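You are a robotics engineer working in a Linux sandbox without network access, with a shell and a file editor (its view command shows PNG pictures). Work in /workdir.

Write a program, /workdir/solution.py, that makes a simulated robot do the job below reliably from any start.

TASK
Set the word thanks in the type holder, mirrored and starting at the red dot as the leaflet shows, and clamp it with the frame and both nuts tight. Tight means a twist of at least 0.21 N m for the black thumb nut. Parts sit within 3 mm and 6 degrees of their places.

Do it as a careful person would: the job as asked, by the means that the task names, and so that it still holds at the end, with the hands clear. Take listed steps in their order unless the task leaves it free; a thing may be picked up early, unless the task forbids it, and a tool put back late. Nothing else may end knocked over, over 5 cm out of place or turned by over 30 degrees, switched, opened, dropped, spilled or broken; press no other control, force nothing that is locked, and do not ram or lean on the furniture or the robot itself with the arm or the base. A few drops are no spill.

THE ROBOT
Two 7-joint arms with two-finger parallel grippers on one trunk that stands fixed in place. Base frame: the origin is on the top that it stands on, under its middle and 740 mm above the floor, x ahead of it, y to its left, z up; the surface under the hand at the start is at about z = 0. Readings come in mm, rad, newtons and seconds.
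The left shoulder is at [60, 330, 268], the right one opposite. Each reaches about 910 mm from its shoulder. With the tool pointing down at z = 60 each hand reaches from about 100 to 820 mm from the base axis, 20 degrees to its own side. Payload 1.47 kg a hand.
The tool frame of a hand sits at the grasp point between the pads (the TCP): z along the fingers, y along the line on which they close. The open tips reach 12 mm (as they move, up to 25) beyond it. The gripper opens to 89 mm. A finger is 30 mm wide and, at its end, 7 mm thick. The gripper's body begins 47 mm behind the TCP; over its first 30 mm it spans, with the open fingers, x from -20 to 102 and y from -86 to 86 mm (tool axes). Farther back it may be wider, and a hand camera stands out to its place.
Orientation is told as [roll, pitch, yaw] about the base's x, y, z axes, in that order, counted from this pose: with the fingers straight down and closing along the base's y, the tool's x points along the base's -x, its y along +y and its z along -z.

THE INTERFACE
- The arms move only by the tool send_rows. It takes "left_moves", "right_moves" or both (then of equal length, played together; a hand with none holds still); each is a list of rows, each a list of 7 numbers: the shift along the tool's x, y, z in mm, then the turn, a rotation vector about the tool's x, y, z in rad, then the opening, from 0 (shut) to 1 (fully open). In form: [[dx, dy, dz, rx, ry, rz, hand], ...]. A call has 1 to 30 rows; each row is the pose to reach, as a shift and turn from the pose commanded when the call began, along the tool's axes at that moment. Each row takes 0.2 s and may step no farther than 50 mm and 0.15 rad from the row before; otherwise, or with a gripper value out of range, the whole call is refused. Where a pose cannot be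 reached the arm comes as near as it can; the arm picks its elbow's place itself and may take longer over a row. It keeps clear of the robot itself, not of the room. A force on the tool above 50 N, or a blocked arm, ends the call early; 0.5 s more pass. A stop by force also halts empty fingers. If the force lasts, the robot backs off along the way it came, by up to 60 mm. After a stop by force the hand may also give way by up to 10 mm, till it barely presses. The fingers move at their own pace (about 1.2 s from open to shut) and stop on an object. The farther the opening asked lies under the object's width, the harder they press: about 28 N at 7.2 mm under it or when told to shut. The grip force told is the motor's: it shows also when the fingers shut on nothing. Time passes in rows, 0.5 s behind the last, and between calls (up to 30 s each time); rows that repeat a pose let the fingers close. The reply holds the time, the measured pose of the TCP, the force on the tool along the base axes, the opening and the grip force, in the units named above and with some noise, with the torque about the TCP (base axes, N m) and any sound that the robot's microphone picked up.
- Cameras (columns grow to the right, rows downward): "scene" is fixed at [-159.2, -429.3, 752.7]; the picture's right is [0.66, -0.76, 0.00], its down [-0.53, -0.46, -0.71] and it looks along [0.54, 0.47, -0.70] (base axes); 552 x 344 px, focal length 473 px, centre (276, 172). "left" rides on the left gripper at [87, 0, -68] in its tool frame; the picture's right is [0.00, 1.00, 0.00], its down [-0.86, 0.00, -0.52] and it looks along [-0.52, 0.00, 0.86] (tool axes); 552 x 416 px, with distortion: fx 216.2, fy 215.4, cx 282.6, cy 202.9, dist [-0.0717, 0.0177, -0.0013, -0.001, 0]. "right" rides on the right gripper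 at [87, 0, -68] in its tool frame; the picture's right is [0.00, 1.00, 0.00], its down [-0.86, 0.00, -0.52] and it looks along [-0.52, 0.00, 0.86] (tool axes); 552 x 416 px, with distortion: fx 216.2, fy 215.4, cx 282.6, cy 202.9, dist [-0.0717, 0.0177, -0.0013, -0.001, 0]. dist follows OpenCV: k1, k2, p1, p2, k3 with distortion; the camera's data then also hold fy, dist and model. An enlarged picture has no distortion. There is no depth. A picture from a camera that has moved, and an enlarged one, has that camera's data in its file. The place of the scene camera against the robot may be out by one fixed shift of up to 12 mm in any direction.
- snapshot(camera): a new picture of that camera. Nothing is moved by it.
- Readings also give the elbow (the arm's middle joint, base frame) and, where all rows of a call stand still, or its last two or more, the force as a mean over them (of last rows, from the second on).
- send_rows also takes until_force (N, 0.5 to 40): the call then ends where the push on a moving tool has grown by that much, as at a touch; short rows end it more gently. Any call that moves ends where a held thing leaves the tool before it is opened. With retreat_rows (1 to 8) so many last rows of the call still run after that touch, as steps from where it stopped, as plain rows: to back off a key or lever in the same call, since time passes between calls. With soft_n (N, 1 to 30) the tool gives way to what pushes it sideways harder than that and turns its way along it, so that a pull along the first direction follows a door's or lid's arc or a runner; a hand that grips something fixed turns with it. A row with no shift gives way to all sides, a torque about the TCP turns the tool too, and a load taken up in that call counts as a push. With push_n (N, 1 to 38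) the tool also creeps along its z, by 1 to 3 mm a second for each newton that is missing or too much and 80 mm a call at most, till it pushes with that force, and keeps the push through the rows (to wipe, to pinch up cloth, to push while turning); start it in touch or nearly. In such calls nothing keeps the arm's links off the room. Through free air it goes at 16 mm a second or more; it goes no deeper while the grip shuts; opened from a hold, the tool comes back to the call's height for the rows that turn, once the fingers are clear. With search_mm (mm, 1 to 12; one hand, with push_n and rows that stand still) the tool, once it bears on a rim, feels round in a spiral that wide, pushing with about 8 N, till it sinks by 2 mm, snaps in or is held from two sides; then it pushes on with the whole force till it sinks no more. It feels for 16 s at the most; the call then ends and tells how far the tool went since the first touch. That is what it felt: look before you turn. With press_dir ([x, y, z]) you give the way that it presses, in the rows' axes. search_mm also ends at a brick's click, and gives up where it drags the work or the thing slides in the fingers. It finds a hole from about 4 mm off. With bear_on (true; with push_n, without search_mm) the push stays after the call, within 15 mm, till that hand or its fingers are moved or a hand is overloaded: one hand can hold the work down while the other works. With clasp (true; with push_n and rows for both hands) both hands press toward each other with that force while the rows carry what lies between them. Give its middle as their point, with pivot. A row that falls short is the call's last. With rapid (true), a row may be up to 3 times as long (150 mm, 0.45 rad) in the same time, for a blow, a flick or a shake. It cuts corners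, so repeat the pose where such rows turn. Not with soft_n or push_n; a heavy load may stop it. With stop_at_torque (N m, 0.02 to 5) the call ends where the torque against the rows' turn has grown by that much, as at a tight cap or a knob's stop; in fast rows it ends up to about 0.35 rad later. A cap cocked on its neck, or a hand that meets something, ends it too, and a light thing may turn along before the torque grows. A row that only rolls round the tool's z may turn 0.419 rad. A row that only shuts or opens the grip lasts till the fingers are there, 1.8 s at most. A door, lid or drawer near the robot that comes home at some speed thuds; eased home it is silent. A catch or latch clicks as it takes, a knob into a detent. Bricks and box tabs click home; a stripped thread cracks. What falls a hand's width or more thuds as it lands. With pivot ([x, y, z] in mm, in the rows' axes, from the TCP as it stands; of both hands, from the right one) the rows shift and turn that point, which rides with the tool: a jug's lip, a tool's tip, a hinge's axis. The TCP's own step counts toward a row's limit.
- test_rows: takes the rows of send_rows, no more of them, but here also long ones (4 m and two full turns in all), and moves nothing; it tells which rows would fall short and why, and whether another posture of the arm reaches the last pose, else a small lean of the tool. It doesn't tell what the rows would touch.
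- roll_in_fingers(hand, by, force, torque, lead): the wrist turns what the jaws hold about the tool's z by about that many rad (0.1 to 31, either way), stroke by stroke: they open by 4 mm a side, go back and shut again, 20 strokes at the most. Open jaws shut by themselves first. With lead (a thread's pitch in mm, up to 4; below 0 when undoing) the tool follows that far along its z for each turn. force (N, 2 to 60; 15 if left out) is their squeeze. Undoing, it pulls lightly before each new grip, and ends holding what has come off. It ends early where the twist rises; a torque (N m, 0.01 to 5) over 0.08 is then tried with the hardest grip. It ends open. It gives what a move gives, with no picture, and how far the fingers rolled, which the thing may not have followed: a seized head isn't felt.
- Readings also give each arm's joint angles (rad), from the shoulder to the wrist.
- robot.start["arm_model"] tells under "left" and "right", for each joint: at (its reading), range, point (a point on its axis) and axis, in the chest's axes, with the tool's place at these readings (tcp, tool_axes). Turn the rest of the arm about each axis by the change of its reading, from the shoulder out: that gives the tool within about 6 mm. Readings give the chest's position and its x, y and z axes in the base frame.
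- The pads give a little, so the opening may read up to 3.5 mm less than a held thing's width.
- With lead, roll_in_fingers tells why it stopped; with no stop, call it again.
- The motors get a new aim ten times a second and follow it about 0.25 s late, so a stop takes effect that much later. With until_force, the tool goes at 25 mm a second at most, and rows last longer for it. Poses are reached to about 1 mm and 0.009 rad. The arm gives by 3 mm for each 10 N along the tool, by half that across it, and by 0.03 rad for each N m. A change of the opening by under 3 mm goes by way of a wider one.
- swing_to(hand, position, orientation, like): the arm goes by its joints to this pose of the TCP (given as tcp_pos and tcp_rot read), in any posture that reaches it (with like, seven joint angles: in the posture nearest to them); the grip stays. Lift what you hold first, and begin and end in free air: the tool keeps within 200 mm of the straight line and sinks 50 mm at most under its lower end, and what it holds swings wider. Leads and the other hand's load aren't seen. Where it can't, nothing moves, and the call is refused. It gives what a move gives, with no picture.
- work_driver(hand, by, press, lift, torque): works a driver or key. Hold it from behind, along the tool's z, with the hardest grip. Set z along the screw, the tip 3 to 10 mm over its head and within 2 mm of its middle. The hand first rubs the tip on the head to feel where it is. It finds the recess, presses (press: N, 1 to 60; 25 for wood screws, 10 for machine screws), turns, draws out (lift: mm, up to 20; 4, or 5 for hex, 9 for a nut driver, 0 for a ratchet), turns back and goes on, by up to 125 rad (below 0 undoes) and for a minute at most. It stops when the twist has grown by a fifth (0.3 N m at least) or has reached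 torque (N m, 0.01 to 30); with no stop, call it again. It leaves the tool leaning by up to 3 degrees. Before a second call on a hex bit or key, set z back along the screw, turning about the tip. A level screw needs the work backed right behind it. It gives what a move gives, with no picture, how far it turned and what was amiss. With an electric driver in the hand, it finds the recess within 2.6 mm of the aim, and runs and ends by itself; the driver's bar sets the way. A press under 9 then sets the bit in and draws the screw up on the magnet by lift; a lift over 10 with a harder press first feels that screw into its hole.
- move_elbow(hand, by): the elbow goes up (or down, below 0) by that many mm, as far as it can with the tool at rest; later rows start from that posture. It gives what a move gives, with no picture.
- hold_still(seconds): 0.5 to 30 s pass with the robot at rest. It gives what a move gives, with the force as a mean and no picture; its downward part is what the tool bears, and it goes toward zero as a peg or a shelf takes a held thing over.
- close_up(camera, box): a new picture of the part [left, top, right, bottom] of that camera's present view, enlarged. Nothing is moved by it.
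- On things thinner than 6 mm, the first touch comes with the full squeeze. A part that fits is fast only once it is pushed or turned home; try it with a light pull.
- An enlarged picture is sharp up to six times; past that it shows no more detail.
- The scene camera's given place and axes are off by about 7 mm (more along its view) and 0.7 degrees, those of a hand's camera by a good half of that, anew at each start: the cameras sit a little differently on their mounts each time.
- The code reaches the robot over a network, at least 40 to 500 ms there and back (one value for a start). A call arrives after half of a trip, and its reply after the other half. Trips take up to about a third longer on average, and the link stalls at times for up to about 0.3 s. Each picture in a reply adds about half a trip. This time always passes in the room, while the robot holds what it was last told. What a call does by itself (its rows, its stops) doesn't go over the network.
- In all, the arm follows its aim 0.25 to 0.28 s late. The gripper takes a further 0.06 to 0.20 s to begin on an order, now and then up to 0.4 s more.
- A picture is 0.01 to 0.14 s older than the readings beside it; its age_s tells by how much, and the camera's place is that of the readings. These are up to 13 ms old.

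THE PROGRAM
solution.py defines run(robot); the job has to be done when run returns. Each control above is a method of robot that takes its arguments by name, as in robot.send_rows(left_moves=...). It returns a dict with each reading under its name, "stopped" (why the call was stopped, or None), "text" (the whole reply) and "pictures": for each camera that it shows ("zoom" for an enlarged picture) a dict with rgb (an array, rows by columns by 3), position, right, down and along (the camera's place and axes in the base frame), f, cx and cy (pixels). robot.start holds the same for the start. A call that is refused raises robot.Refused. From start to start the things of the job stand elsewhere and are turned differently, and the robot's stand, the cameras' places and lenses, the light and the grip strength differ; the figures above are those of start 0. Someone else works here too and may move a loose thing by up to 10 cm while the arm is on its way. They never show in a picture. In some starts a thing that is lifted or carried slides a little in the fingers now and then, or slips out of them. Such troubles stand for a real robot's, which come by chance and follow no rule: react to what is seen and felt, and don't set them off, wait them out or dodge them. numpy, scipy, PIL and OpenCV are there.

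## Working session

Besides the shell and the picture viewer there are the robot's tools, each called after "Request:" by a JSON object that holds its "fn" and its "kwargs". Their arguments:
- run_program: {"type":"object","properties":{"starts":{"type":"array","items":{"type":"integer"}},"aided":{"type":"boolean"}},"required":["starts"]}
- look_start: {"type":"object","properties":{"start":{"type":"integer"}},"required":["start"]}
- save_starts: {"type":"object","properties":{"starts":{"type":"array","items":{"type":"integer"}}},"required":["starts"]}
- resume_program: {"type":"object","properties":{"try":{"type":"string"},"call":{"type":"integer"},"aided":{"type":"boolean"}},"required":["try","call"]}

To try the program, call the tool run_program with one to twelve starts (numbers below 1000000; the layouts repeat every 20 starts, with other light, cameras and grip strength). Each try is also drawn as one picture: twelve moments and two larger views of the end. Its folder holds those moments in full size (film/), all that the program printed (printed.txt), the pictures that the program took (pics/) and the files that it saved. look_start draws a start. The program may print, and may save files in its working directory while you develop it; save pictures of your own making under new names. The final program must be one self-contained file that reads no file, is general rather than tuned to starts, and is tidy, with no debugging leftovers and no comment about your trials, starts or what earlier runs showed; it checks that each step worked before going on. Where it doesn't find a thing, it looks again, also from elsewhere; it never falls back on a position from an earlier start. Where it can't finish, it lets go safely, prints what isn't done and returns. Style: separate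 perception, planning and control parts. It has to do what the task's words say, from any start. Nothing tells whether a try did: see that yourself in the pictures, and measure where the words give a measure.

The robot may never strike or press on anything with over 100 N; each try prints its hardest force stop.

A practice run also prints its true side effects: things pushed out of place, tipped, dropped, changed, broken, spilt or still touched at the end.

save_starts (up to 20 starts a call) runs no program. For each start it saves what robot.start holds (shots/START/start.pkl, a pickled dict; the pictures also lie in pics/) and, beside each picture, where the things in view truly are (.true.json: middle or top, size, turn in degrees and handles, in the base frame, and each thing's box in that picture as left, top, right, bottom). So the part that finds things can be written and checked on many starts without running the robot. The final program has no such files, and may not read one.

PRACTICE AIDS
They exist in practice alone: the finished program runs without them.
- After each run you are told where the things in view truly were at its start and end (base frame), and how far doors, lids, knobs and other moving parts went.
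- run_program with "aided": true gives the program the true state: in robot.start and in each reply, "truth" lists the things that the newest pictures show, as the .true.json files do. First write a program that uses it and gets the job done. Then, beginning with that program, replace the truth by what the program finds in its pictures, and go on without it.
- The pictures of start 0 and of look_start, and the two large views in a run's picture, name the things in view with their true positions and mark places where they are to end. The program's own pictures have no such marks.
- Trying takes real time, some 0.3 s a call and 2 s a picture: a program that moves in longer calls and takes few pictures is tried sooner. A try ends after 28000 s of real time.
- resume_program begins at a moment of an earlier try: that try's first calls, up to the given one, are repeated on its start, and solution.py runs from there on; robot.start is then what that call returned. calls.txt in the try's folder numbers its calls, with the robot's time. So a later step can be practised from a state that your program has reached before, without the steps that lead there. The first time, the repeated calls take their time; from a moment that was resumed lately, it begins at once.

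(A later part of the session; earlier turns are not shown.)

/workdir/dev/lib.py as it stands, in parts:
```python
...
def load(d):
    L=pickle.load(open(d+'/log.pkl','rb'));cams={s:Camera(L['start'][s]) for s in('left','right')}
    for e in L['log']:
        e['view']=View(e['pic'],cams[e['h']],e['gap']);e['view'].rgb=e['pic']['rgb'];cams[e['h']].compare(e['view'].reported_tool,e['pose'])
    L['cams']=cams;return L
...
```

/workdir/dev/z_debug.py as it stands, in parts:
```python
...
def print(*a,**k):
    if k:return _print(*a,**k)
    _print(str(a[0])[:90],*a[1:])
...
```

```bash
cd /workdir; cat src/g_job.py dev/z_debug.py dev/build.sh dev/ed.py dev/lg.sh
```

```text
# ======================================================================================
# Control: the job
# ======================================================================================

SQUEEZE = 12.0  # how much narrower than a part the fingers are told to close
SNUG_TWIST = 0.12  # N m; tells that a nut has come down on the frame
TIGHT_TWISTS = (0.35, 0.3, 0.26, 0.24)  # N m; the lower ones are for fingers that slip before the first
MOST_SETBACKS = 14
LOOKOUTS = [(300, 170, 180, 10), (290, 160, 90, 0), (270, 170, 10, 10), (290, 200, 250, 10)]  # x, y, yaw, pitch


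def height_over(tool, hand):
    """How far a hand stands back from a tool pose, along the tool."""
    return -(inverse(tool) @ hand.pose)[2, 3]


class Job:
    """Looks, moves and checks, step by step."""

    def __init__(self, robot):
        self.robot = robot
        self.hands = [Hand(robot, side) for side in ("left", "right")]
        self.scene = Scene([hand.arm.shoulder for hand in self.hands])
        self.planner = Planner(self.scene, self.hands)
        self.lookouts = itertools.cycle(LOOKOUTS)
        self.tight = []  # the seats whose nuts are tight

    # ---- getting about ----

    def travel(self, hand, goal):
        route = next(self.planner.routes(hand, goal), None)
        if route is None:
            raise Setback(f"no free way for the {hand.side} hand")
        if not near(hand.aim, route[0][0], 1, 1):
            hand.move(route[0][0], stride=20)
        for pose, joints in route[1:]:
            hand.swing(pose, joints)
        if not near(hand.aim, goal, 1, 1):
            hand.move(goal, stride=15)

    def park(self, hand):
        place = self.planner.parking(hand)
        if not near(hand.aim, place, 10, 10):
            self.travel(hand, place)

    def make_room_for(self, hand):
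        for other in self.hands:
            if other is not hand:
                self.park(other)

    # ---- looking ----

    def prepare(self):
        """Brings the hands over the table and finds each camera's place on its hand."""
        for hand in sorted(self.hands, key=lambda hand: hand.sign * hand.aim[1, 3]):
            hand.move(rigid(hand.aim[:3, :3], (280, hand.sign * 170, 300)))
        for hand in self.hands:
            self.travel(hand, shift(280, hand.sign * 170, 300) @ turn("z", hand.sign * 90) @ DOWN)
            views = []
            for gap in (TYPE_DEPTH, FULL_GAP):
                hand.set_gap(gap)
                views.append(hand.look(moved(hand.pose, finger_outline(gap).edges[:, :3]), 10))
            calibrate(views)

    def survey(self):
        """Looks over the whole table with both hands and notes where everything is."""
        scene = self.scene
        x, y, yaw, pitch = next(self.lookouts)
        for hand in sorted(self.hands, key=lambda hand: hand.sign * hand.aim[1, 3]):
            self.travel(hand, shift(x, hand.sign * y, 300) @ turn("z", hand.sign * yaw) @ turn("y", pitch) @ DOWN)
            hand.set_gap(FULL_GAP)
        views = [hand.overview() for hand in self.hands]
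        if not scene.board:
            quality, board = find_board(views)
            if quality < LIKELY:
                raise Setback("the board was not found")
            scene.board = board
        scene.loose = []
        self.find_holder(views)
        self.check_next_seat()
        if FRAME_SEAT not in scene.seated:
            self.find_frame(views)
        for own_side in (True, False):
            for hand, view in zip(self.hands, views):
                self.find_small_things(hand, view, lambda place: (hand.sign * place[1] > 0) == own_side)

    def find_holder(self, overviews):
        scene = self.scene
        for rough in spot_bars(overviews, scene.holder.shape if scene.holder else HOLDER, BOARD_TOP)[:3]:
            views = [hand.look(rough.corners, 15) for hand in self.hands]
            quality, holder = max((settle_holder([view], rough, scene.board) for view in views), key=lambda pair: pair[0])
            ends = turned_about(holder, (0, 180))
            redness = [max(dot_redness(view, end) for view in views) for end in ends]
            if quality > LIKELY and abs(redness[0] - redness[1]) > 0.12:
                scene.holder = ends[np.argmax(redness)]
                return
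        raise Setback("the holder with its red dot was not found")

    def check_next_seat(self):
        """Notes a part that has reached its seat in spite of a setback."""
        seat = next((seat for seat in SEATS if seat not in self.scene.seated), None)
        if seat and any(self.sees_seated(hand, seat) for hand in self.hands):
            self.check_next_seat()

    def find_frame(self, overviews):
        for level in (RAIL_TOP, BOARD_TOP):
            rough = spot_bars(overviews, FRAME, level)[0]
            for hand in sorted(self.hands, key=lambda hand: length(hand.aim[:3, 3] - rough.middle)):
                if self.inspect(hand, rough):
                    return

    def find_small_things(self, hand, overview, wanted):
        """Takes a close look at each wanted spot that no known thing explains."""
        scene = self.scene
        for place in filter(wanted, spot_small_things(overview, scene.fixtures + scene.things())[:16]):
            if scene.unaccounted() and overview.shows(place[None], scene.things(), 4)[0]:
                view = hand.look(place[None], 42)
                quality, part = identify([view], place, scene.board, scene.unaccounted(), scene.things())
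                if quality > LIKELY and all(length(part.middle - other.middle) > 15 for other in scene.loose):
                    scene.loose.append(part)

    def inspect(self, hand, part):
        """Looks at the place of a loose part; gives what is there now, or None."""
        scene = self.scene
        scene.forget(part)
        view = hand.look(part.corners, 18)
        if part.shape is FRAME:
            guesses = [guess.carried(shift(z=rise)) for guess in turned_about(part, range(-3, 4)) for rise in (-5, 0, 5)]
            quality, seen = best_match([view], guesses, 12, scene.things())
            seen = grounded(seen, view.eye, [scene.board, *scene.fixtures])
        else:
            quality, seen = identify([view], part.middle, scene.board, scene.unaccounted(), scene.things())
        if quality < LIKELY:
            return None
        scene.loose.append(seen.twin_like(part.pose))
        return scene.loose[-1]

    def find(self, shape):
        """A loose part of a shape; else a fallen type, which may turn out to be it."""
        for _ in range(5):
            parts = [part for part in self.scene.loose if part.shape is shape]
            if shape in TYPES.values() and not parts:
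                parts = [part for part in self.scene.loose if part.shape in TYPES.values() and tilt(part.pose) > UPRIGHT]
            if parts:
                return min(parts, key=lambda part: tilt(part.pose))
            self.survey()
        raise Setback(f"the {shape.name} was not found")

    def measure_holder(self, hand):
        scene = self.scene
        view = hand.look(scene.holder.corners, 8)
        others = scene.loose + ([hand.load.carried(view.tool)] if hand.load else [])
        quality, holder = settle_holder([view], scene.holder, scene.board, others)
        if quality < LIKELY:
            raise Setback("the holder is no longer where it was")
        scene.holder = holder

    def measure_load(self, hand):
        """Finds how the held part sits in the fingers now."""
        view = hand.look(hand.load.carried(hand.pose).corners, 8)
        pads = shift(z=15)
        slips = [pads @ turn("y", roll * 22 / hand.load.shape.radius) @ shift(z=sag) @ inverse(pads)
                 for roll in (-16, -8, 0, 8, 16) for sag in (0, 4, 8)]
        between_pads = np.r_[FREE[:3], np.where(abs(hand.load.pose[1, :3]) > 0.9, FREE[3:], 0.003)]
        guesses = [hand.load.carried(view.tool @ slip) for slip in slips]
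        quality, part = best_match([view], guesses, 8, spread=between_pads)
        if quality < LIKELY:
            raise Setback(f"the {part.shape.name} does not sit in the fingers as it should")
        hand.load = part.carried(inverse(view.tool)).twin_like(hand.load.pose)

    def sees_seated(self, hand, seat, rises=None):
        """Looks whether a part sits in its seat, or one of the rises above it, and notes that."""
        scene = self.scene
        scene.fill(seat, None)
        if rises is None:
            rises = np.linspace(0, THREAD_LENGTH, 3) if seat.shape is NUT else (0,)
        places = [seat.carried(scene.holder.pose @ shift(z=rise)) for rise in rises]
        view = hand.look(places[0].corners, 12)
        turns = range(-15, 15, 5) if seat.shape is NUT else (0,)
        found = [best_match([view], turned_about(place, turns), 3, [scene.holder], SAME_LEVEL) for place in places]
        miss, quality, part = min(((length(part.middle - place.middle), quality, part)
                                   for place, (quality, part) in zip(places, found)), key=lambda entry: entry[0])
        if quality > LIKELY and miss < 2.8:
            scene.fill(seat, places[0] if seat.shape is FRAME else part)
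        return seat in scene.seated

    # ---- taking and setting down ----

    def fetch(self, seat):
        """Gets the part for a seat into a hand, held so that it can be seated; gives the hand."""
        for _ in range(10):
            part = self.find(seat.shape)
            move = self.planner.next_move(part, seat)
            hand = move.hand
            self.planner.failures.append((hand, part.pose @ move.grip.tool))
            self.make_room_for(hand)
            hand.set_gap(move.grip.width + FINGER_PLAY)
            self.travel(hand, part.pose @ move.grip.tool @ shift(z=-STAND_OFF))
            seen = self.inspect(hand, part)
            ready = (seen and seen.shape is part.shape and near(seen.pose, part.pose, 6, 10)
                     and self.planner.grip_cost(hand, seen.pose, move.grip, seen) < np.inf)
            if ready:
                self.pick(hand, seen, move.grip)
            self.planner.failures.pop()
            if ready and move.goal is None:
                return hand
            if ready:
                self.set_down(hand, move.goal)
        raise Setback(f"the {seat.shape.name} could not be taken")

    def reach_in(self, hand, goal):
        """Brings the open fingers round a part."""
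        hand.move(goal @ shift(z=-28), stride=15)
        hand.trim(goal @ shift(z=-28), 1.0)
        if hand.feel(hand.aim @ shift(z=28), 8, stride=4):
            raise Setback("the fingers met something on their way")
        hand.trim(goal, 0.8)

    def pick(self, hand, part, grip):
        self.reach_in(hand, part.pose @ grip.tool)
        hand.set_gap(grip.width - SQUEEZE)
        if not -4.5 < hand.gap - grip.width < 1.5:
            hand.set_gap(grip.width + FINGER_PLAY)
            raise Setback(f"the fingers missed the {part.shape.name}")
        self.scene.forget(part)
        hand.load = max(Part(part.shape, inverse(grip.tool)).twins(), key=lambda twin: abs(twin.pose[1, 1]))
        hand.source = hand.load.carried(hand.pose).pose
        hand.move(shift(z=30) @ hand.aim, stride=10)

    def release(self, hand):
        """Opens the fingers and backs off; gives the part as it was left."""
        part, hand.load = hand.load.carried(hand.pose), None
        hand.set_gap(hand.gap + FINGER_PLAY + 2)
        hand.move(hand.aim @ shift(z=-STAND_OFF), stride=15)
        return part

    def set_down(self, hand, goal):
        self.travel(hand, shift(z=50) @ goal @ inverse(hand.load.pose))
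        with suppress(Setback):
            self.measure_load(hand)
        tool = goal @ inverse(hand.load.pose)
        hand.move(shift(z=25) @ tool, stride=12)
        if not hand.feel(shift(z=4) @ tool, 6, stride=4):
            hand.feel(shift(z=-1.5) @ tool, 4, stride=1)
        self.inspect(hand, self.release(hand))

    def let_go(self, hand):
        """Sets down whatever a hand still holds and draws the hand back."""
        hand.rest()
        if hand.gap < hand.opening + 3:
            hand.load = None
        if hand.aim[2, 3] < 100:
            hand.move(hand.aim @ shift(z=-45), stride=8)
        if hand.load:
            grip = Grip(inverse(hand.load.pose), hand.gap)
            self.set_down(hand, next(self.planner.set_downs(hand, hand.load.shape, grip, np.eye(4)), hand.source))

    # ---- seating ----

    def hover(self, hand, seat, offset):
        """Holds the load at an offset from its seat and measures it and the holder there.
        Gives the tool pose for any offset from the seat, along the holder's axes."""
        def tool_for(x=0.0, y=0.0, z=0.0):
            return self.scene.holder.pose @ shift(x, y, z) @ twin.pose @ inverse(hand.load.pose)

        cost, twin = self.planner.seating(hand, Grip(inverse(hand.load.pose), hand.gap), seat.carried(shift(z=2)))
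        twin = seat.twin_like(twin.pose)
        if cost == np.inf:
            raise Setback(f"the {seat.shape.name} cannot be seated as it is held")
        self.travel(hand, tool_for(*offset))
        self.measure_load(hand)
        self.measure_holder(hand)
        return tool_for

    def seat_letter(self, hand, seat):
        """Lowers the type into the pocket a little off the row, then slides it up to it."""
        packed, over_wall = (POCKET_LENGTH - ROW_LENGTH) / 2, WALL_TOP - PLATE_TOP + 3
        for _ in range(4):
            tool_for = self.hover(hand, seat, (-3.5, 0, LETTER_HEIGHT + 10))
            hand.move(tool_for(-3.5, 0, LETTER_HEIGHT + 4), stride=10)
            if not hand.feel(tool_for(-3.5, 0, over_wall), 6, stride=4):
                hand.feel(tool_for(-0.3, 0, over_wall), 6)
                hand.trim(tool_for(-0.3, 0, over_wall), 0.9)
                hand.feel(tool_for(-0.3, 0, -1) @ inverse(tool_for(-0.3, 0, over_wall)) @ hand.aim, 8, stride=1.5)
                hand.rest()
                if height_over(tool_for(), hand) < 2.2:
                    hand.feel(tool_for(packed + 0.8), 6, stride=0.7)
                    hand.move(tool_for(packed - 0.2))
                    return self.release(hand)
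            hand.move(hand.aim @ shift(z=-15), stride=10)
        raise Setback(f"the {seat.shape.name} does not go into the holder")

    def seat_frame(self, hand, seat):
        """Lowers the frame's window over the letters and its holes over the studs."""
        over_letters = PLATE_TOP + LETTER_HEIGHT - BOSS_TOP + 2
        for _ in range(6):
            tool_for = self.hover(hand, seat, (0, 0, over_letters + 8))
            hand.move(tool_for(z=over_letters), stride=4)
            hand.trim(tool_for(z=over_letters), 0.7, lever=STUD_X)
            hand.feel(tool_for(z=-1) @ inverse(tool_for(z=over_letters)) @ hand.aim, 7, stride=1.2)
            hand.rest()
            if height_over(tool_for(), hand) < 2.5:
                return self.release(hand)
            hand.move(tool_for(z=over_letters), stride=4)
        raise Setback("the frame does not go over the letters")

    def seat_nut(self, hand, seat):
        """Feels the nut onto its stud and slides it down to the thread."""
        for _ in range(4):
            tool_for = self.hover(hand, seat, (0, 0, NUT_HEIGHT + 18))
            hand.move(tool_for(z=NUT_HEIGHT + 2), stride=5)
            hand.trim(tool_for(z=NUT_HEIGHT + 2), 0.8)
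            hand.feel(hand.aim @ shift(z=NUT_HEIGHT + 2.5 - THREAD_LENGTH), 6, stride=1)
            if height_over(tool_for(z=THREAD_LENGTH), hand) > 3:
                hand.search(8, 3)
            if height_over(tool_for(z=THREAD_LENGTH), hand) < 3:
                return self.release(hand)
            hand.move(hand.aim @ shift(z=-12), stride=5)
        raise Setback("the nut does not go onto its stud")

    def fill(self, seat):
        hand = self.fetch(seat)
        {FRAME: self.seat_frame, NUT: self.seat_nut}.get(seat.shape, self.seat_letter)(hand, seat)
        if not self.sees_seated(hand, seat):
            raise Setback(f"the {seat.shape.name} does not sit in its place")

    def tighten(self, seat):
        """Runs a nut down stroke by stroke with a light grip, then twists it tight with the hardest."""
        scene = self.scene
        nut = Part(NUT, rigid(scene.seated[seat].pose[:3, :3], seat.pose[:3, 3]))
        hand, start, degrees = self.planner.strokes(nut.carried(scene.holder.pose))
        self.make_room_for(hand)
        hand.set_gap(NUT_FLATS + FINGER_PLAY)
        self.travel(hand, start @ shift(z=-STAND_OFF))
        on_holder = inverse(scene.holder.pose) @ start
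        self.measure_holder(hand)
        start = scene.holder.pose @ on_holder
        self.reach_in(hand, start)

        def stroke(gap, degrees, torque, stride):
            hand.move(start)
            hand.set_gap(gap)
            if abs(hand.gap - NUT_FLATS) > 2.5:
                raise Setback("the fingers missed the nut")
            reached = hand.screw(degrees, torque, stride)
            hand.set_gap(NUT_FLATS + FINGER_PLAY - 2)
            return reached

        strokes = range(int(1.5 * THREAD_LENGTH / THREAD_PITCH * 360 / degrees))
        tight = any(any(stroke(NUT_FLATS - 4.5, degrees, SNUG_TWIST, 8) for _ in strokes) and stroke(0, 34, torque, 1.2)
                    for torque in TIGHT_TWISTS)
        hand.move(hand.aim @ shift(z=-STAND_OFF), stride=15)
        scene.fill(seat, nut.carried(scene.holder.pose))
        self.measure_holder(hand)
        if not (tight and self.sees_seated(hand, seat, rises=(0,))):
            raise Setback("the nut has not come down tight")
        self.tight.append(seat)

    def work(self):
        for hand in self.hands:
            self.let_go(hand)
        if not self.scene.board:
            self.prepare()
        self.survey()
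        for seat in SEATS:
            if seat not in self.scene.seated:
                self.fill(seat)
            if seat in NUT_SEATS and seat not in self.tight:
                self.tighten(seat)

    def withdraw(self):
        for hand in self.hands:
            with suppress(Setback, self.robot.Refused):
                self.let_go(hand)
                if self.scene.board:
                    self.park(hand)

    def undone(self):
        return ([f"the {seat.shape.name} is not in its place" for seat in SEATS if seat not in self.scene.seated]
                + ["a nut is not tight" for seat in NUT_SEATS if seat not in self.tight])


def run(robot):
    job = Job(robot)
    for _ in range(MOST_SETBACKS):
        try:
            job.work()
            break
        except (Setback, robot.Refused) as setback:
            print(f"Setback: {setback}.")
    job.withdraw()
    print("Not done: " + "; ".join(job.undone()) + "." if job.undone() else "The word is set and clamped.")


# ---- development instrumentation ----
import pickle as _pk, traceback as _tb, time as _time, sys as _sys
np.set_printoptions(precision=1,suppress=True,linewidth=200)
_WH={};_F=[None];_N=[0];_J=[None];_K=[0];_TR=[None]
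def _log(*a):
    if _F[0] is None:_F[0]=open('log.txt','w')
    print(*a,file=_F[0],flush=True)
def _st(p): return to_step(p)*[1,1,1,57.3,57.3,57.3]
class _R:
    def __init__(s,r): s._r=r
    def __getattr__(s,k):
        f=getattr(s._r,k)
        if k in('start','Refused'):return f
        def g(**kw):
            r=f(**kw);_N[0]+=1
            if r.get('truth'):
                _TR[0]=r['truth']
                for t in r['truth']:
                    c=np.array(t['centre']);old=_WH.setdefault(t['name'],[])
                    if 'left_tcp_pos' not in r or min(length(c-r[h+'_tcp_pos']) for h in('left','right') if True)<55 and max(r['left_grip_force'],r['right_grip_force'])>5:continue
                    if not any(length(c-o)<5 for o in old):
                        if old:_log(_N[0],'TRUTH',t['name'],c,'yaw',t['yaw'],'tilt',t.get('tilt'))
                        old.append(c)
            fr=_sys._getframe(1);h=fr.f_locals.get('self');sd=getattr(h,'side',kw.get('hand'));who=[]
            while fr and len(who)<4:
                if fr.f_code.co_name[0] not in '_<' and fr.f_code.co_name not in('send','swing'):who.append(fr.f_code.co_name)
                fr=fr.f_back
            if k=='test_rows':
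                if 'every row' not in r['text']:_log(_N[0],'TEST',r['text'][:300].replace('\n',' '))
            elif k!='close_up' and sd:
                extra=[l for l in r['text'].split('\n') if not l.startswith(('left_','right_','chest','clock','left joints','right joints'))]
                _log(_N[0],'%.0f'%r['clock'],'<'.join(who[:2]),sd[0],np.array(r[sd+'_tcp_pos']),'F',np.array(r[sd+'_force']),'Tz',r[sd+'_wrist_torque'][2],'gap',r[sd+'_finger_gap'],r[sd+'_grip_force'],np.array(r[sd+'_joint angles'])[[2,3,6]] if k=='swing_to' else '',' | '.join(extra).replace('the force on the tool changed by as much as was asked','touch').split('; the commanded')[0][:400])
            return r
        return g
_vi=View.__init__
def _vinit(s,p,c,g):_vi(s,p,c,g);s.rgb=p['rgb'];s.n=_N[0];s.pic={k:v for k,v in p.items() if k!='rgb'};_V.append(dict(n=s.n,pic=s.pic,gap=g,mount=c.mount,offset=c.offset))
_V=[]
View.__init__=_vinit
def _draw(view,p,text):
    im=np.ascontiguousarray(view.rgb).copy();pl,_,w=facing_edges(p,view.eye)
    for (u,v),ww in zip(view.pixels(moved(p.pose,pl)),w):
        if abs(u)+abs(v)<1e4:cv2.circle(im,(int(u*16),int(v*16)),12,(255,0,0) if ww>.45 else (0,255,255),-1,cv2.LINE_AA,4)
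    cv2.putText(im,text,(4,16),0,0.55,(255,0,0),2);return im
_IM=[]
def _wrap(name):
    f=globals()[name]
    def _g(views,*a,**k):
        _K[0]+=1;t0=_time.process_time()
        try:q,p=f(views,*a,**k)
        finally:_K[0]-=1
        if not _K[0]:
            who=_sys._getframe(1).f_code.co_name;v=views[0];H=_J[0].scene.holder
            rel=inverse(v.tool)@p.pose@DOWN if who=='measure_load' else inverse(H.pose)@p.pose if H and who not in('inspect','find_small_things') else p.pose
            tr=[t for t in _TR[0] or [] if length(np.array(t['centre'])[:2]-p.middle[:2])<12 and p.shape.name.lower() in t['name']]
            _log(_N[0],'  SEE',who,p.shape.name,'%.2f'%q,_st(rel),'tilt %.1f'%tilt(rel),'cpu %.1f'%(_time.process_time()-t0),*[('err',p.middle-t['centre']) for t in tr])
            _IM.append(dict(n=v.n,who=who,name=p.shape.name,q=q,pose=p.pose,jpg=cv2.imencode('.jpg',_draw(v,p,'%d %s %s %.2f'%(v.n,who,p.shape.name,q))[...,::-1],[1,80])[1],pic=v.pic,gap=v.gap,mount=v.camera.mount,offset=v.camera.offset))
        return q,p
    globals()[name]=_g
for _n in('best_match','identify','settle_holder'):_wrap(_n)
_si=Setback.__init__
def _sinit(s,*a):_si(s,*a);_log(_N[0],'SETBACK',*a)
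Setback.__init__=_sinit
_nm=Planner.next_move
def _next(s,part,seat):
    t0=_time.process_time();m=_nm(s,part,seat);_log(_N[0],'PLAN',part.shape.name,part.middle,m.hand.side,'cost %.2f'%m.cost,'w',m.grip.width,'weak %.2f'%m.grip.weakness,'tooltilt %.0f'%tilt(part.pose@m.grip.tool@DOWN),None if m.goal is None else (m.goal[:3,3],round(tilt(m.goal))),'cpu %.1f'%(_time.process_time()-t0));return m
Planner.next_move=_next
_ji=Job.__init__
def _jinit(s,r):_J[0]=s;_ji(s,r)
Job.__init__=_jinit
_run=run
MOST_SETBACKS=5
_print=print
def print(*a,**k):
    if k:return _print(*a,**k)
    _print(str(a[0])[:90],*a[1:])
def run(robot):
    try:_run(_R(robot))
    except BaseException as e:_log(_tb.format_exc());print('CRASH',repr(e)[:200])
    finally:
        _log('END cpu',_time.process_time());_pk.dump(_IM,open('seen.pkl','wb'));_pk.dump(_V,open('views.pkl','wb'))
#!/bin/bash
# build.sh [extra dev files]  (no args: final build)
cd /workdir; cat src/*.py "$@" > solution.py; python3 -c "import solution" && wc -l solution.py; rm -rf __pycache__
def rep(f,a,b):
    p='/workdir/'+(f if '/' in f else 'src/'+f);s=open(p).read()
    assert s.count(a)==1,(f,s.count(a),a[:60])
    open(p,'w').write(s.replace(a,b))
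def cut(f,a,b,new):
    "replace from a up to (not including) b; b=None: to the end"
    p='/workdir/'+(f if '/' in f else 'src/'+f);s=open(p).read()
    assert s.count(a)==1,(f,s.count(a),a[:60])
    i=s.index(a);j=len(s) if b is None else s.index(b,i+1)
    open(p,'w').write(s[:i]+new+s[j:])
#!/bin/bash
# lg.sh rundir from to : log lines by call number
awk -v a=$2 -v b=$3 '$1+0>=a && $1+0<=b' /workdir/runs/$1/log.txt | grep -v " rest<" | sed 's/  */ /g; s/\[ /[/g; s/array(//g' | cut -c1-${4:-170}
```

```bash
cd /workdir; cat dev/lib.py dev/sum.py dev/seen.py; ls runs | tail -30; ls shots | head -30; nproc; free -g
```

```text
import glob,pickle,sys,os
for f in sorted(glob.glob('/workdir/src/*.py')): exec(compile(open(f).read(),f,'exec'))
np.set_printoptions(precision=2,suppress=True,linewidth=170)
def load(d):
    L=pickle.load(open(d+'/log.pkl','rb'));cams={s:Camera(L['start'][s]) for s in('left','right')}
    for e in L['log']:
        e['view']=View(e['pic'],cams[e['h']],e['gap']);e['view'].rgb=e['pic']['rgb'];cams[e['h']].compare(e['view'].reported_tool,e['pose'])
    L['cams']=cams;return L
def draw(view,parts=(),text='',hand=False,sc=1):
    im=np.ascontiguousarray(view.rgb if hasattr(view,'rgb') else view.colours.astype(np.uint8)).copy()
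    if sc!=1:im=cv2.resize(im,None,fx=sc,fy=sc,interpolation=cv2.INTER_CUBIC)
    for k,p in enumerate(parts):
        pl,_,w=facing_edges(p,view.eye)
        for (u,v),ww in zip((view.pixels(moved(p.pose,pl))+.5)*sc-.5,w):
            if abs(u)+abs(v)<1e4:cv2.circle(im,(int(u*16),int(v*16)),14,[(255,0,0),(0,255,0),(0,0,255),(255,0,255)][k%4] if ww>.45 else (0,255,255),-1,cv2.LINE_AA,4)
    if hand:
        for s in hand_shape(round(view.gap)).solids:
            c=moved(view.tool,s.corners)
            if (moved(inverse(view.pose),c)[:,2]>10).all():cv2.polylines(im,[cv2.convexHull(np.int32(view.pixels(c)*sc))],True,(0,255,0))
    cv2.putText(im,text,(4,16),0,0.55,(255,0,0),2);return im
def mont(ims,cols,w=460,out='/workdir/dev/m.png'):
    ims=[cv2.resize(i,(w,int(w*417/552)),interpolation=cv2.INTER_AREA) for i in ims]
    while len(ims)%cols:ims.append(ims[0]*0)
    cv2.imwrite(out,np.vstack([np.hstack(ims[k:k+cols]) for k in range(0,len(ims),cols)])[...,::-1])
DATA=sorted(glob.glob('/workdir/runs/00[89]_*'),key=lambda d:int(d.split('start')[1]))
def loadcal(d):
    L=load(d);f=d+'/mounts.pkl'
    if not os.path.exists(f):
        for s in('left','right'):calibrate([e['view'] for e in L['log'] if e['tag']=='fingers' and e['h']==s])
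        pickle.dump({s:c.mount for s,c in L['cams'].items()},open(f,'wb'))
    for s,m in pickle.load(open(f,'rb')).items():L['cams'][s].mount=m
    return L
def smalls(L):
    for e in L['log']:
        if 'letter' in e['tag'] or 'nut' in e['tag']:
            v=e['view'];t=min([t for t in L['truth'] if t['name']==e['tag']],key=lambda t:length(v.pixels(np.array(t['centre']))-v.size/2))
            if length(v.eye-t['centre'])<330:yield v,t,(NUT if 'nut' in t['name'] else TYPES[t['name'].split()[1].upper()])
def views(d):
    import types
    V=pickle.load(open(d+'/views.pkl','rb'));fs=sorted(glob.glob(d+'/pics/*zoom*.png'),key=lambda f:int(os.path.basename(f).split('_')[0]));o={}
    for v,f in zip(V,fs):
        p=dict(v['pic'],rgb=cv2.imread(f)[...,::-1]);w=View(p,types.SimpleNamespace(mount=v['mount'],offset=v['offset']),v['gap']);w.rgb=p['rgb'];o[v['n']]=w
    return o
def offline(start,board):
    "Job with fake robot, scene from truth-ish board (x,y)"
    import types
    r=types.SimpleNamespace(start=pickle.load(open('/workdir/shots/%d/start.pkl'%start,'rb')));j=Job(r);j.scene.board=Part(BOARD,shift(*board));return j
def put(hand,pose):
    hand.reading=dict(hand.reading);s=hand.side;hand.aim=pose
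    hand.reading[s+'_tcp_pos']=pose[:3,3];hand.reading[s+'_tcp_rot']=Rotation.from_matrix((pose@DOWN)[:3,:3]).as_euler('xyz');hand.reading[s+'_joint angles']=hand.arm.solve(pose)
import sys,glob,re,collections
# sum.py RUNPREFIX : one line per run + setbacks
for d in sorted(glob.glob('/workdir/runs/'+sys.argv[1]+'*'),key=lambda d:int(d.split('start')[1])):
    L=open(d+'/log.txt').read().split('\n');m=collections.defaultdict(list);g=0;pl=[];tw=[]
    for l in L:
        w=l.split()
        if len(w)>3 and w[1]=='SEE':
            q=float(re.search(r' (\d\.\d\d) ',l).group(1))
            if w[2] in('inspect','measure_load','measure_holder'):m[w[2].split('_')[-1][:3]+':'+w[3][0]].append((q,w[0]))
        x=re.search(r'gap [\d.]+ ([\d.]+)',l)
        if x:g=max(g,float(x.group(1)))
        if ' PLAN ' in l:pl.append((w[3] if w[2]=='letter' else w[2][0])+('' if ' None ' in l else '*'))
    print(d.split('_')[-1],'grip',g,''.join(pl),' '.join('%s %.2f@%s'%(k,*min(v)) for k,v in m.items() if min(v)[0]<.7))
    for l in L:
        if 'SETBACK' in l or 'sound' in l or 'heard' in l or 'Error' in l:print('   ',re.sub(' +',' ',l)[:200])
import sys,pickle,cv2,numpy as np
# seen.py rundir n... | who
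S=pickle.load(open(sys.argv[1]+'/seen.pkl','rb'));a=sys.argv[2:]
ims=[cv2.resize(cv2.imdecode(s['jpg'],1),(480,362),interpolation=cv2.INTER_AREA) for s in S if str(s['n']) in a or s['who'] in a][:12]
c=min(4,len(ims))
while len(ims)%c:ims.append(ims[0]*0)
cv2.imwrite('/workdir/dev/m.png',np.vstack([np.hstack(ims[k:k+c]) for k in range(0,len(ims),c)]))
009_start2
009_start3
009_start5
009_start6
009_start7
010_start18
011_start0
012_start0
013_start0
014_start0
015_start0
016_start0
017_start0
018_start0
018_start1
018_start4
018_start8
019_start8
020_start12
020_start14
020_start17
020_start18
020_start19
020_start2
020_start3
020_start5
020_start6
020_start7
020_start8
020_start9
0
1
10
11
12
13
14
15
16
17
18
19
2
3
4
5
6
7
8
9
2
               total        used        free      shared  buff/cache   available
Mem:               3           0           3           0           0           3
Swap:              0           0           0
```

```bash
cd /workdir; python3 dev/sum.py 020 2>&1 | cut -c1-200 | head -150
```

```text
start2 grip 22.5 THANKSffnn loa:l 0.68@141 hol:h 0.68@288
    226 SETBACK the right hand's move ended early (stopped (right hand): the held thing left the tool; the commanded pose is now the measured one)
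start3 grip 0.2 TTTTT 
    39 SETBACK no free way for the left hand
    58 SETBACK no free way for the right hand
    77 SETBACK no free way for the left hand
    97 SETBACK no free way for the left hand
    118 SETBACK no free way for the right hand
    118 SETBACK no free way for the left hand
    118 SETBACK no free way for the right hand
start5 grip 28.7 THANKSfn*n*n*n*n*n*n*n*n*n*n*n*n*n*n*n*n*n*n*n*n*n*n*n*n*n*n*n*n*n* loa:l 0.60@178
    533 SETBACK the nut could not be taken
    549 SETBACK the holder with its red dot was not found
    816 SETBACK the nut could not be taken
    831 SETBACK the holder with its red dot was not found
    1098 SETBACK the nut could not be taken
start6 grip 28.4 TH*N*N*H* 
    72 SETBACK no free way for the right hand
    95 SETBACK no free way for the left hand
    116 SETBACK no free way for the left hand
    138 SETBACK no free way for the right hand
    142 SETBACK no free way for the left hand
start7 grip 28.7 THANKS*S*S*S*S*S*Sfnn loa:l 0.59@151 hol:h 0.60@599
    216 SETBACK the fingers missed the letter S
    291 SETBACK the fingers missed the letter S
    328 SETBACK the fingers missed the letter S
    363 SETBACK the fingers missed the letter S
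start8 grip 28.4 THANNNNN 
    125 SETBACK no free way for the left hand
    151 SETBACK no free way for the left hand
    172 SETBACK no free way for the left hand
    193 SETBACK no free way for the left hand
    214 SETBACK no free way for the left hand
start9 grip 28.6 THANKSfnn loa:l 0.58@156
start12 grip 27.4 THHANN loa:l 0.65@58
    91 SETBACK the fingers missed the letter H
    200 SETBACK the holder with its red dot was not found
    233 SETBACK the holder with its red dot was not found
start14 grip 28.7 THHN*A*A*A*A*A*A*A*A* 
    83 SETBACK the fingers missed the letter H
    187 SETBACK the fingers missed the letter A
    222 SETBACK the fingers missed the letter A
    265 SETBACK the fingers missed the letter A
    303 SETBACK the fingers missed the letter A
start17 grip 23.8 TTTTHANKSfn 
    37 SETBACK no free way for the right hand
    56 SETBACK no free way for the left hand
    75 SETBACK no free way for the right hand
    293 SETBACK no free way for the left hand
    296 SETBACK no free way for the right hand
start18 grip 0.2 TTTT 
    38 SETBACK no free way for the right hand
    50 SETBACK the holder with its red dot was not found
    72 SETBACK no free way for the left hand
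    91 SETBACK no free way for the right hand
    111 SETBACK no free way for the left hand
    111 SETBACK no free way for the left hand
    111 SETBACK no free way for the right hand
start19 grip 0.2 TTTTT 
    37 SETBACK no free way for the left hand
    56 SETBACK no free way for the right hand
    75 SETBACK no free way for the right hand
    96 SETBACK no free way for the left hand
    117 SETBACK no free way for the left hand
    117 SETBACK no free way for the left hand
```

```bash
cd /workdir; ls runs/020_start5 runs/020_start5/film; python3 - <<'E'
import json,glob
for s in range(20):
    T={}
    for f in glob.glob(f'shots/{s}/pics/*.true.json'):
        d=json.load(open(f))
        d=d if isinstance(d,list) else d.get('things',d)
        for t in d: T[(t['name'],tuple(t['centre']))]=t
    print(s,' '.join('%s(%d,%d,%d;%d%s)'%(t['name'].split()[-1][:3] if 'letter' not in t['name'] else t['name'].split()[1].upper(),*t['centre'],t['yaw'],'/%d'%t['tilt'] if t.get('tilt') else '') for t in T.values() if any(k in t['name'] for k in('letter','nut','holder','frame','board'))))
E
```

```text
runs/020_start5:
calls.txt
film
film.png
log.txt
pics
printed.txt
seen.pkl
solution.py
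views.pkl

runs/020_start5/film:
00_0s.png
01_48s.png
02_99s.png
03_176s.png
04_274s.png
05_427s.png
06_620s.png
07_772s.png
08_955s.png
09_1246s.png
10_1536s.png
11_1849s.png
0 hol(322,4,30;-88) T(357,155,25;7) H(266,-173,25;129) A(288,214,25;137) N(331,-203,25;18) K(422,245,25;-11) S(221,236,25;-110) fra(447,8,21;-88) nut(398,-148,15;16) nut(408,-269,15;-13) boa(362,5,9;-88)
1 hol(286,-45,30;88) T(419,144,25;-55) H(327,-211,25;117) A(282,119,25;19) N(228,-243,25;13) K(381,363,17;-121) S(231,275,25;152) fra(455,-10,21;-90) nut(379,-88,15;99) nut(412,-230,15;166) boa(370,-10,9;-90)
2 hol(345,-24,30;-95) T(409,141,25;-63) H(256,-187,25;69) A(260,213,25;-149) N(233,-286,25;36) K(392,263,25;35) S(353,327,17;153) fra(455,-10,21;-90) nut(432,-195,15;-155) nut(397,-320,11;-2/27) boa(370,-10,9;-90)
3 hol(230,-10,30;-90) T(281,154,25;-48) H(254,-197,25;-131) A(136,112,25;-57) N(206,-339,11;-76/90) K(287,261,25;37) S(193,227,25;-22) fra(355,-10,21;-90) nut(300,-195,15;90) nut(280,-387,7;-124) boa(270,-10,9;-90)
4 hol(379,-21,30;93) T(431,133,25;-53) H(243,-215,25;-27) A(274,74,25;-103) N(235,-275,25;-114) K(395,186,25;-29) S(281,239,25;-131) fra(459,-14,21;-90) nut(433,-214,15;166) nut(416,-387,7;99) boa(374,-14,9;-90)
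5 hol(209,-113,28;-120/5) T(385,96,25;144) H(339,-250,25;-156) A(294,117,25;-36) N(251,-304,25;60) K(360,158,25;47) S(414,246,17;-91) fra(455,-110,21;-90) nut(390,-255,15;106) nut(365,-347,15;81) boa(370,-110,9;-90)
6 hol(244,63,30;105) T(345,127,25;-102) H(144,-124,12;-9/90) A(189,241,25;134) N(273,-252,25;76) K(375,299,25;38) S(308,311,25;-174) fra(405,40,21;-90) nut(350,-58,15;90) nut(338,-179,15;148) boa(320,40,9;-90)
7 hol(327,-30,30;-91) T(370,173,25;94) H(267,-185,25;-13) A(250,57,25;-79) N(231,-245,25;54) K(373,248,25;-179) S(195,249,8;-44/90) fra(452,-32,21;-91) nut(389,-111,15;-175) nut(367,-273,15;-14) boa(367,-31,9;-91)
8 hol(289,126,30;117) T(328,288,25;19) H(281,-37,25;86) A(277,291,25;28) N(176,-251,17;-105) K(403,332,25;81) S(279,375,25;-157) fra(453,104,21;-89) nut(405,-116,15;40) nut(337,-266,7;-118) boa(368,104,9;-89)
9 hol(211,-2,27;-93/10) T(399,126,25;-73) H(363,-256,25;162) A(323,202,25;-104) N(288,-289,25;169) K(388,262,25;31) S(310,287,25;-74) fra(455,-10,21;-90) nut(381,-145,15;-105) nut(422,-302,15;-75) boa(370,-10,9;-90)
10 hol(280,90,30;-90) T(316,335,25;-166) H(205,-86,25;92) A(248,315,25;98) N(248,-178,25;-4) K(386,443,17;-111) S(212,372,25;-32) fra(405,90,21;-90) nut(350,-35,15;-70) nut(373,-195,15;10) boa(320,90,9;-90)
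11 hol(263,-64,30;-136) T(349,184,25;-145) H(273,-205,25;-136) A(255,135,25;-77) N(222,-244,25;-24) K(357,319,17;15) S(236,208,25;164) fra(440,-14,21;-91) nut(383,-198,15;89) nut(407,-273,15;89) boa(356,-13,9;-91)
12 hol(215,25,28;-96/9) T(372,137,25;-109) H(331,-177,25;-77) A(261,208,25;-103) N(218,-243,22;116/18) K(395,350,17;155) S(275,322,17;-103) fra(458,-17,21;-89) nut(439,-190,15;14) nut(378,-278,15;105) boa(373,-18,9;-89)
13 hol(239,105,30;139) T(381,262,25;-58) H(202,-61,25;76) A(317,294,25;51) N(303,-143,25;-159) K(388,339,25;12) S(208,448,17;-109) fra(405,90,21;-90) nut(380,-103,15;66) nut(381,-182,15;8) boa(320,90,9;-90)
14 hol(220,-108,29;-57/5) T(395,107,25;84) H(272,-259,25;6) A(187,132,11;163/90) N(277,-310,25;171) K(424,145,25;-94) S(201,195,8;-34/90) fra(455,-110,21;-90) nut(383,-216,15;-133) nut(358,-280,15;50) boa(370,-110,9;-90)
15 hol(280,40,30;-90) T(341,167,25;50) H(320,-125,25;30) A(218,233,25;28) N(324,-335,17;-125) K(377,290,25;-63) S(195,306,25;92) fra(405,40,21;-90) nut(378,-165,15;163) nut(373,-270,11;50/28) boa(320,40,9;-90)
16 hol(306,-122,30;-57) T(400,43,25;119) H(295,-275,25;140) A(267,26,25;63) N(239,-361,25;24) K(376,139,25;167) S(338,124,25;16) fra(455,-110,21;-90) nut(430,-267,15;-139) nut(428,-420,11;32/27) boa(370,-110,9;-90)
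17 hol(187,-2,30;55) T(329,173,25;179) H(252,-171,25;168) A(269,150,25;73) N(195,-262,25;25) K(308,341,17;-62) S(292,229,25;-47) fra(401,-18,21;-91) nut(299,-242,15;174) nut(338,-293,15;40) boa(316,-16,9;-91)
18 hol(220,-23,30;87) T(290,184,25;-172) H(177,-216,25;45) A(183,211,25;-169) N(227,-340,17;164) K(288,283,25;83) S(97,234,8;-162/90) fra(355,-10,21;-90) nut(297,-154,15;147) nut(313,-244,15;108) boa(270,-10,9;-90)
19 hol(182,84,30;50) T(324,294,25;125) H(106,-69,21;117/17) A(137,229,25;-58) N(116,-154,23;-100/23) K(272,363,25;102) S(172,349,25;-171) fra(355,90,21;-90) nut(265,-104,15;86) nut(241,-201,15;167) boa(270,90,9;-90)
```

View /workdir/runs/020_start5/film.png

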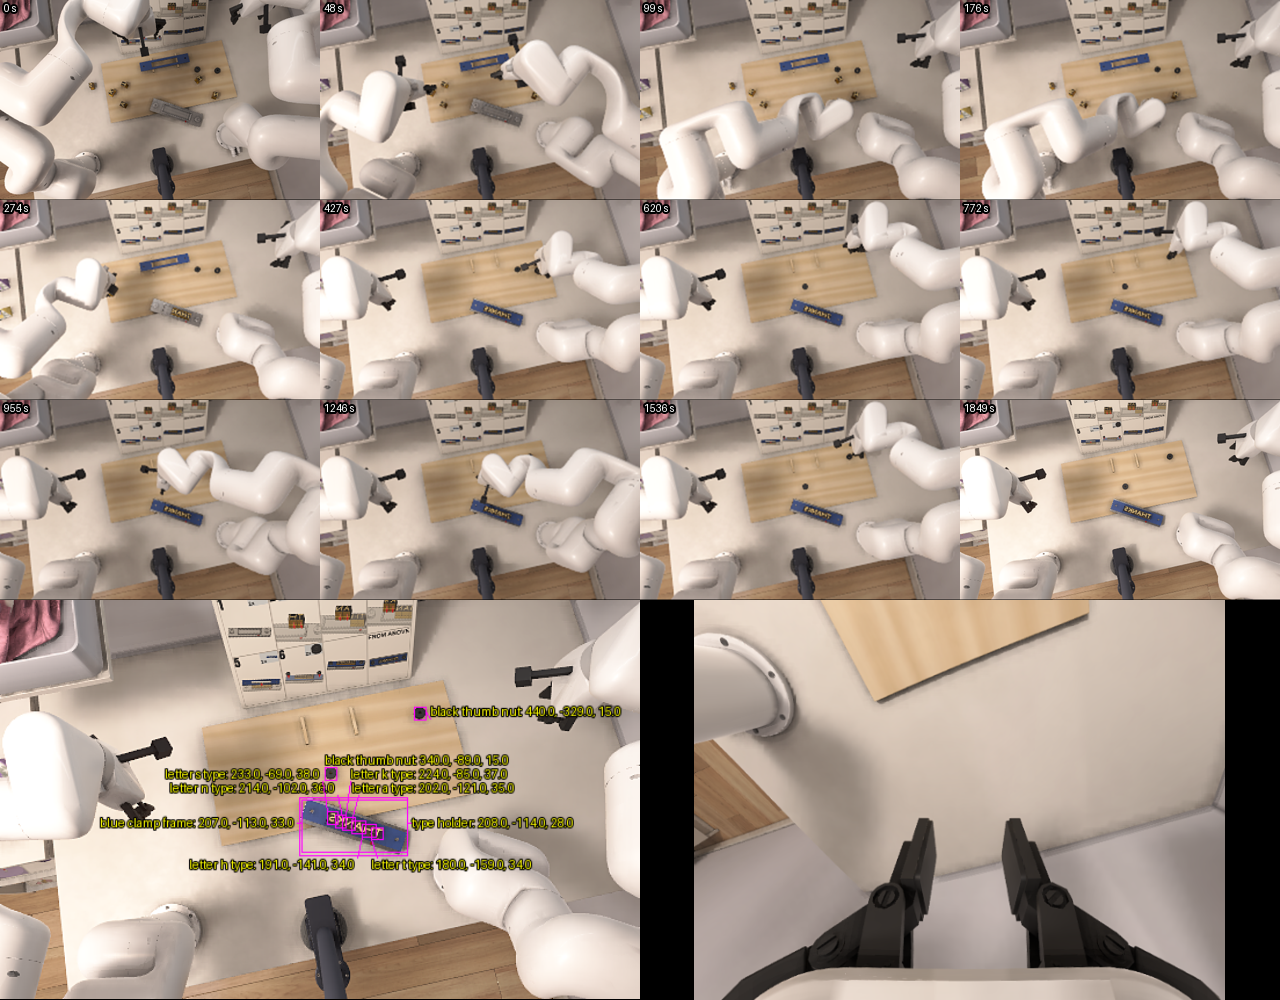

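```bash
cd /workdir; cat shots/19/pics/000_scene.true.json | head -c 2500; echo; python3 - <<'E'
import pickle
s=pickle.load(open('shots/19/start.pkl','rb'))
print(s['arm_model'])
E
```

```text
{"time_s": 0.0, "things": [{"name": "type holder", "centre": [182.0, 84.0, 30.0], "size": [240.0, 60.0, 43.0], "yaw": 50.0, "tilt": 0, "foot_top_z": [8.0, 51.0], "box": [252, 139, 304, 207]}, {"name": "letter t type", "centre": [324.0, 294.0, 25.0], "size": [18.0, 32.0, 34.0], "yaw": 125.0, "tilt": 0, "foot_top_z": [8.0, 42.0], "box": [228, 111, 237, 122]}, {"name": "letter h type", "centre": [106.0, -69.0, 21.0], "size": [24.0, 32.0, 34.0], "yaw": 117.0, "tilt": 17, "foot_top_z": [0.0, 42.0], "box": [310, 201, 320, 212]}, {"name": "letter a type", "centre": [137.0, 229.0, 25.0], "size": [22.0, 32.0, 34.0], "yaw": -58.0, "tilt": 0, "foot_top_z": [8.0, 42.0], "box": [229, 167, 238, 178]}, {"name": "letter n type", "centre": [116.0, -154.0, 23.0], "size": [21.0, 32.0, 34.0], "yaw": -100.0, "tilt": 23, "foot_top_z": [0.0, 45.0], "box": [335, 205, 345, 218]}, {"name": "letter k type", "centre": [272.0, 363.0, 25.0], "size": [20.0, 32.0, 34.0], "yaw": 102.0, "tilt": 0, "foot_top_z": [8.0, 42.0], "box": [204, 120, 213, 130]}, {"name": "letter s type", "centre": [172.0, 349.0, 25.0], "size": [16.0, 32.0, 34.0], "yaw": -171.0, "tilt": 0, "foot_top_z": [8.0, 42.0], "box": [198, 149, 209, 156]}, {"name": "blue clamp frame", "centre": [355.0, 90.0, 21.0], "size": [236.0, 44.0, 5.0], "yaw": -90.0, "tilt": 0, "foot_top_z": [18.0, 23.0], "box": [257, 110, 325, 141]}, {"name": "black thumb nut", "centre": [265.0, -104.0, 15.0], "size": [28.0, 28.0, 14.0], "yaw": 86.0, "tilt": 0, "foot_top_z": [8.0, 22.0], "box": [333, 161, 342, 170]}, {"name": "black thumb nut", "centre": [241.0, -201.0, 15.0],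 "size": [28.0, 28.0, 14.0], "yaw": 167.0, "tilt": 0, "foot_top_z": [8.0, 22.0], "box": [358, 176, 367, 185]}, {"name": "leaflet", "centre": [542.0, 100.0, 133.0], "size": [420.0, 193.0, 265.0], "yaw": -90.0, "tilt": 0, "foot_top_z": [0.0, 265.0], "box": [241, 2, 370, 119]}, {"name": "type project board", "centre": [270.0, 90.0, 9.0], "size": [600.0, 290.0, 18.0], "yaw": -90.0, "tilt": 0, "foot_top_z": [0.0, 18.0], "box": [190, 87, 377, 214]}]}
{'left': {'at': [1.03795, -0.64961, -0.40788, 2.21168, -0.24243, 1.53955, -2.42705], 'range': [[-3.05433, 3.05433], [-2.02458, 2.05949], [-3.05433, 3.05433], [-0.05236, 3.15905], [-3.05433, 3.05433], [-1.65806, 3.10669], [-3.05433, 3.05433]], 'point': [[60.0, 330.0, 0.0], [60.0, 330.0, 0.0], [-30.0, 482.7, 233.4], [7.4, 460.2, 262.5], [280.0, 248.4, 327.1], [280.0, 248.4, 327.1], [337.5, 198.7, 230.1]], 'axis': [[0.0, 0.0, -1.0], [0.8614, 0.5079, 0.0], [0.3072, -0.521, -0.7963], [0.6303, 0.7384, -0.2399], [-0.7552, 0.6548, 0.0311], [0.6551, 0.7556, 0.0001], [-0.0001, 0.0, 1.0]], 'slides': [False, False, False, False, False, False, False], 'tcp': [337.5, 198.7, 80.3], 'tool_axes': [[-1.0, -0.0003, -0.0001], [-0.0003, 1.0, 0.0], [0.0001, 0.0, -1.0]]}, 'right': {'at': [0.52081, 0.0096, 0.06737, 1.93103, -0.0007, 1.20096, -2.55342], 'range': [[-3.05433, 3.05433], [-2.02458, 2.05949], [-3.05433, 3.05433], [-0.05236, 3.15905], [-3.05433, 3.05433], [-1.65806, 3.10669], [-3.05433, 3.05433]], 'point': [[60.0, -330.0, 0.0], [60.0, -330.0, 0.0], [62.5, -328.6, 293.0], [106.1, -299.5, 292.5], [395.1, -106.7, 241.0], [395.1, -106.7, 241.0], [458.3, -64.5, 144.0]], 'axis': [[0.0, 0.0, 1.0], [-0.4977, 0.8674, 0.0], [0.0084, 0.0048, 1.0], [-0.5549, 0.8319, 0.0006], [0.7755, 0.5176, -0.3615], [-0.5551, 0.8318, -0.0001], [0.0, 0.0, -1.0]], 'slides':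 [False, False, False, False, False, False, False], 'tcp': [458.3, -64.5, -5.8], 'tool_axes': [[-1.0, -0.0004, 0.0], [-0.0004, 1.0, 0.0], [0.0, 0.0, -1.0]]}}
```

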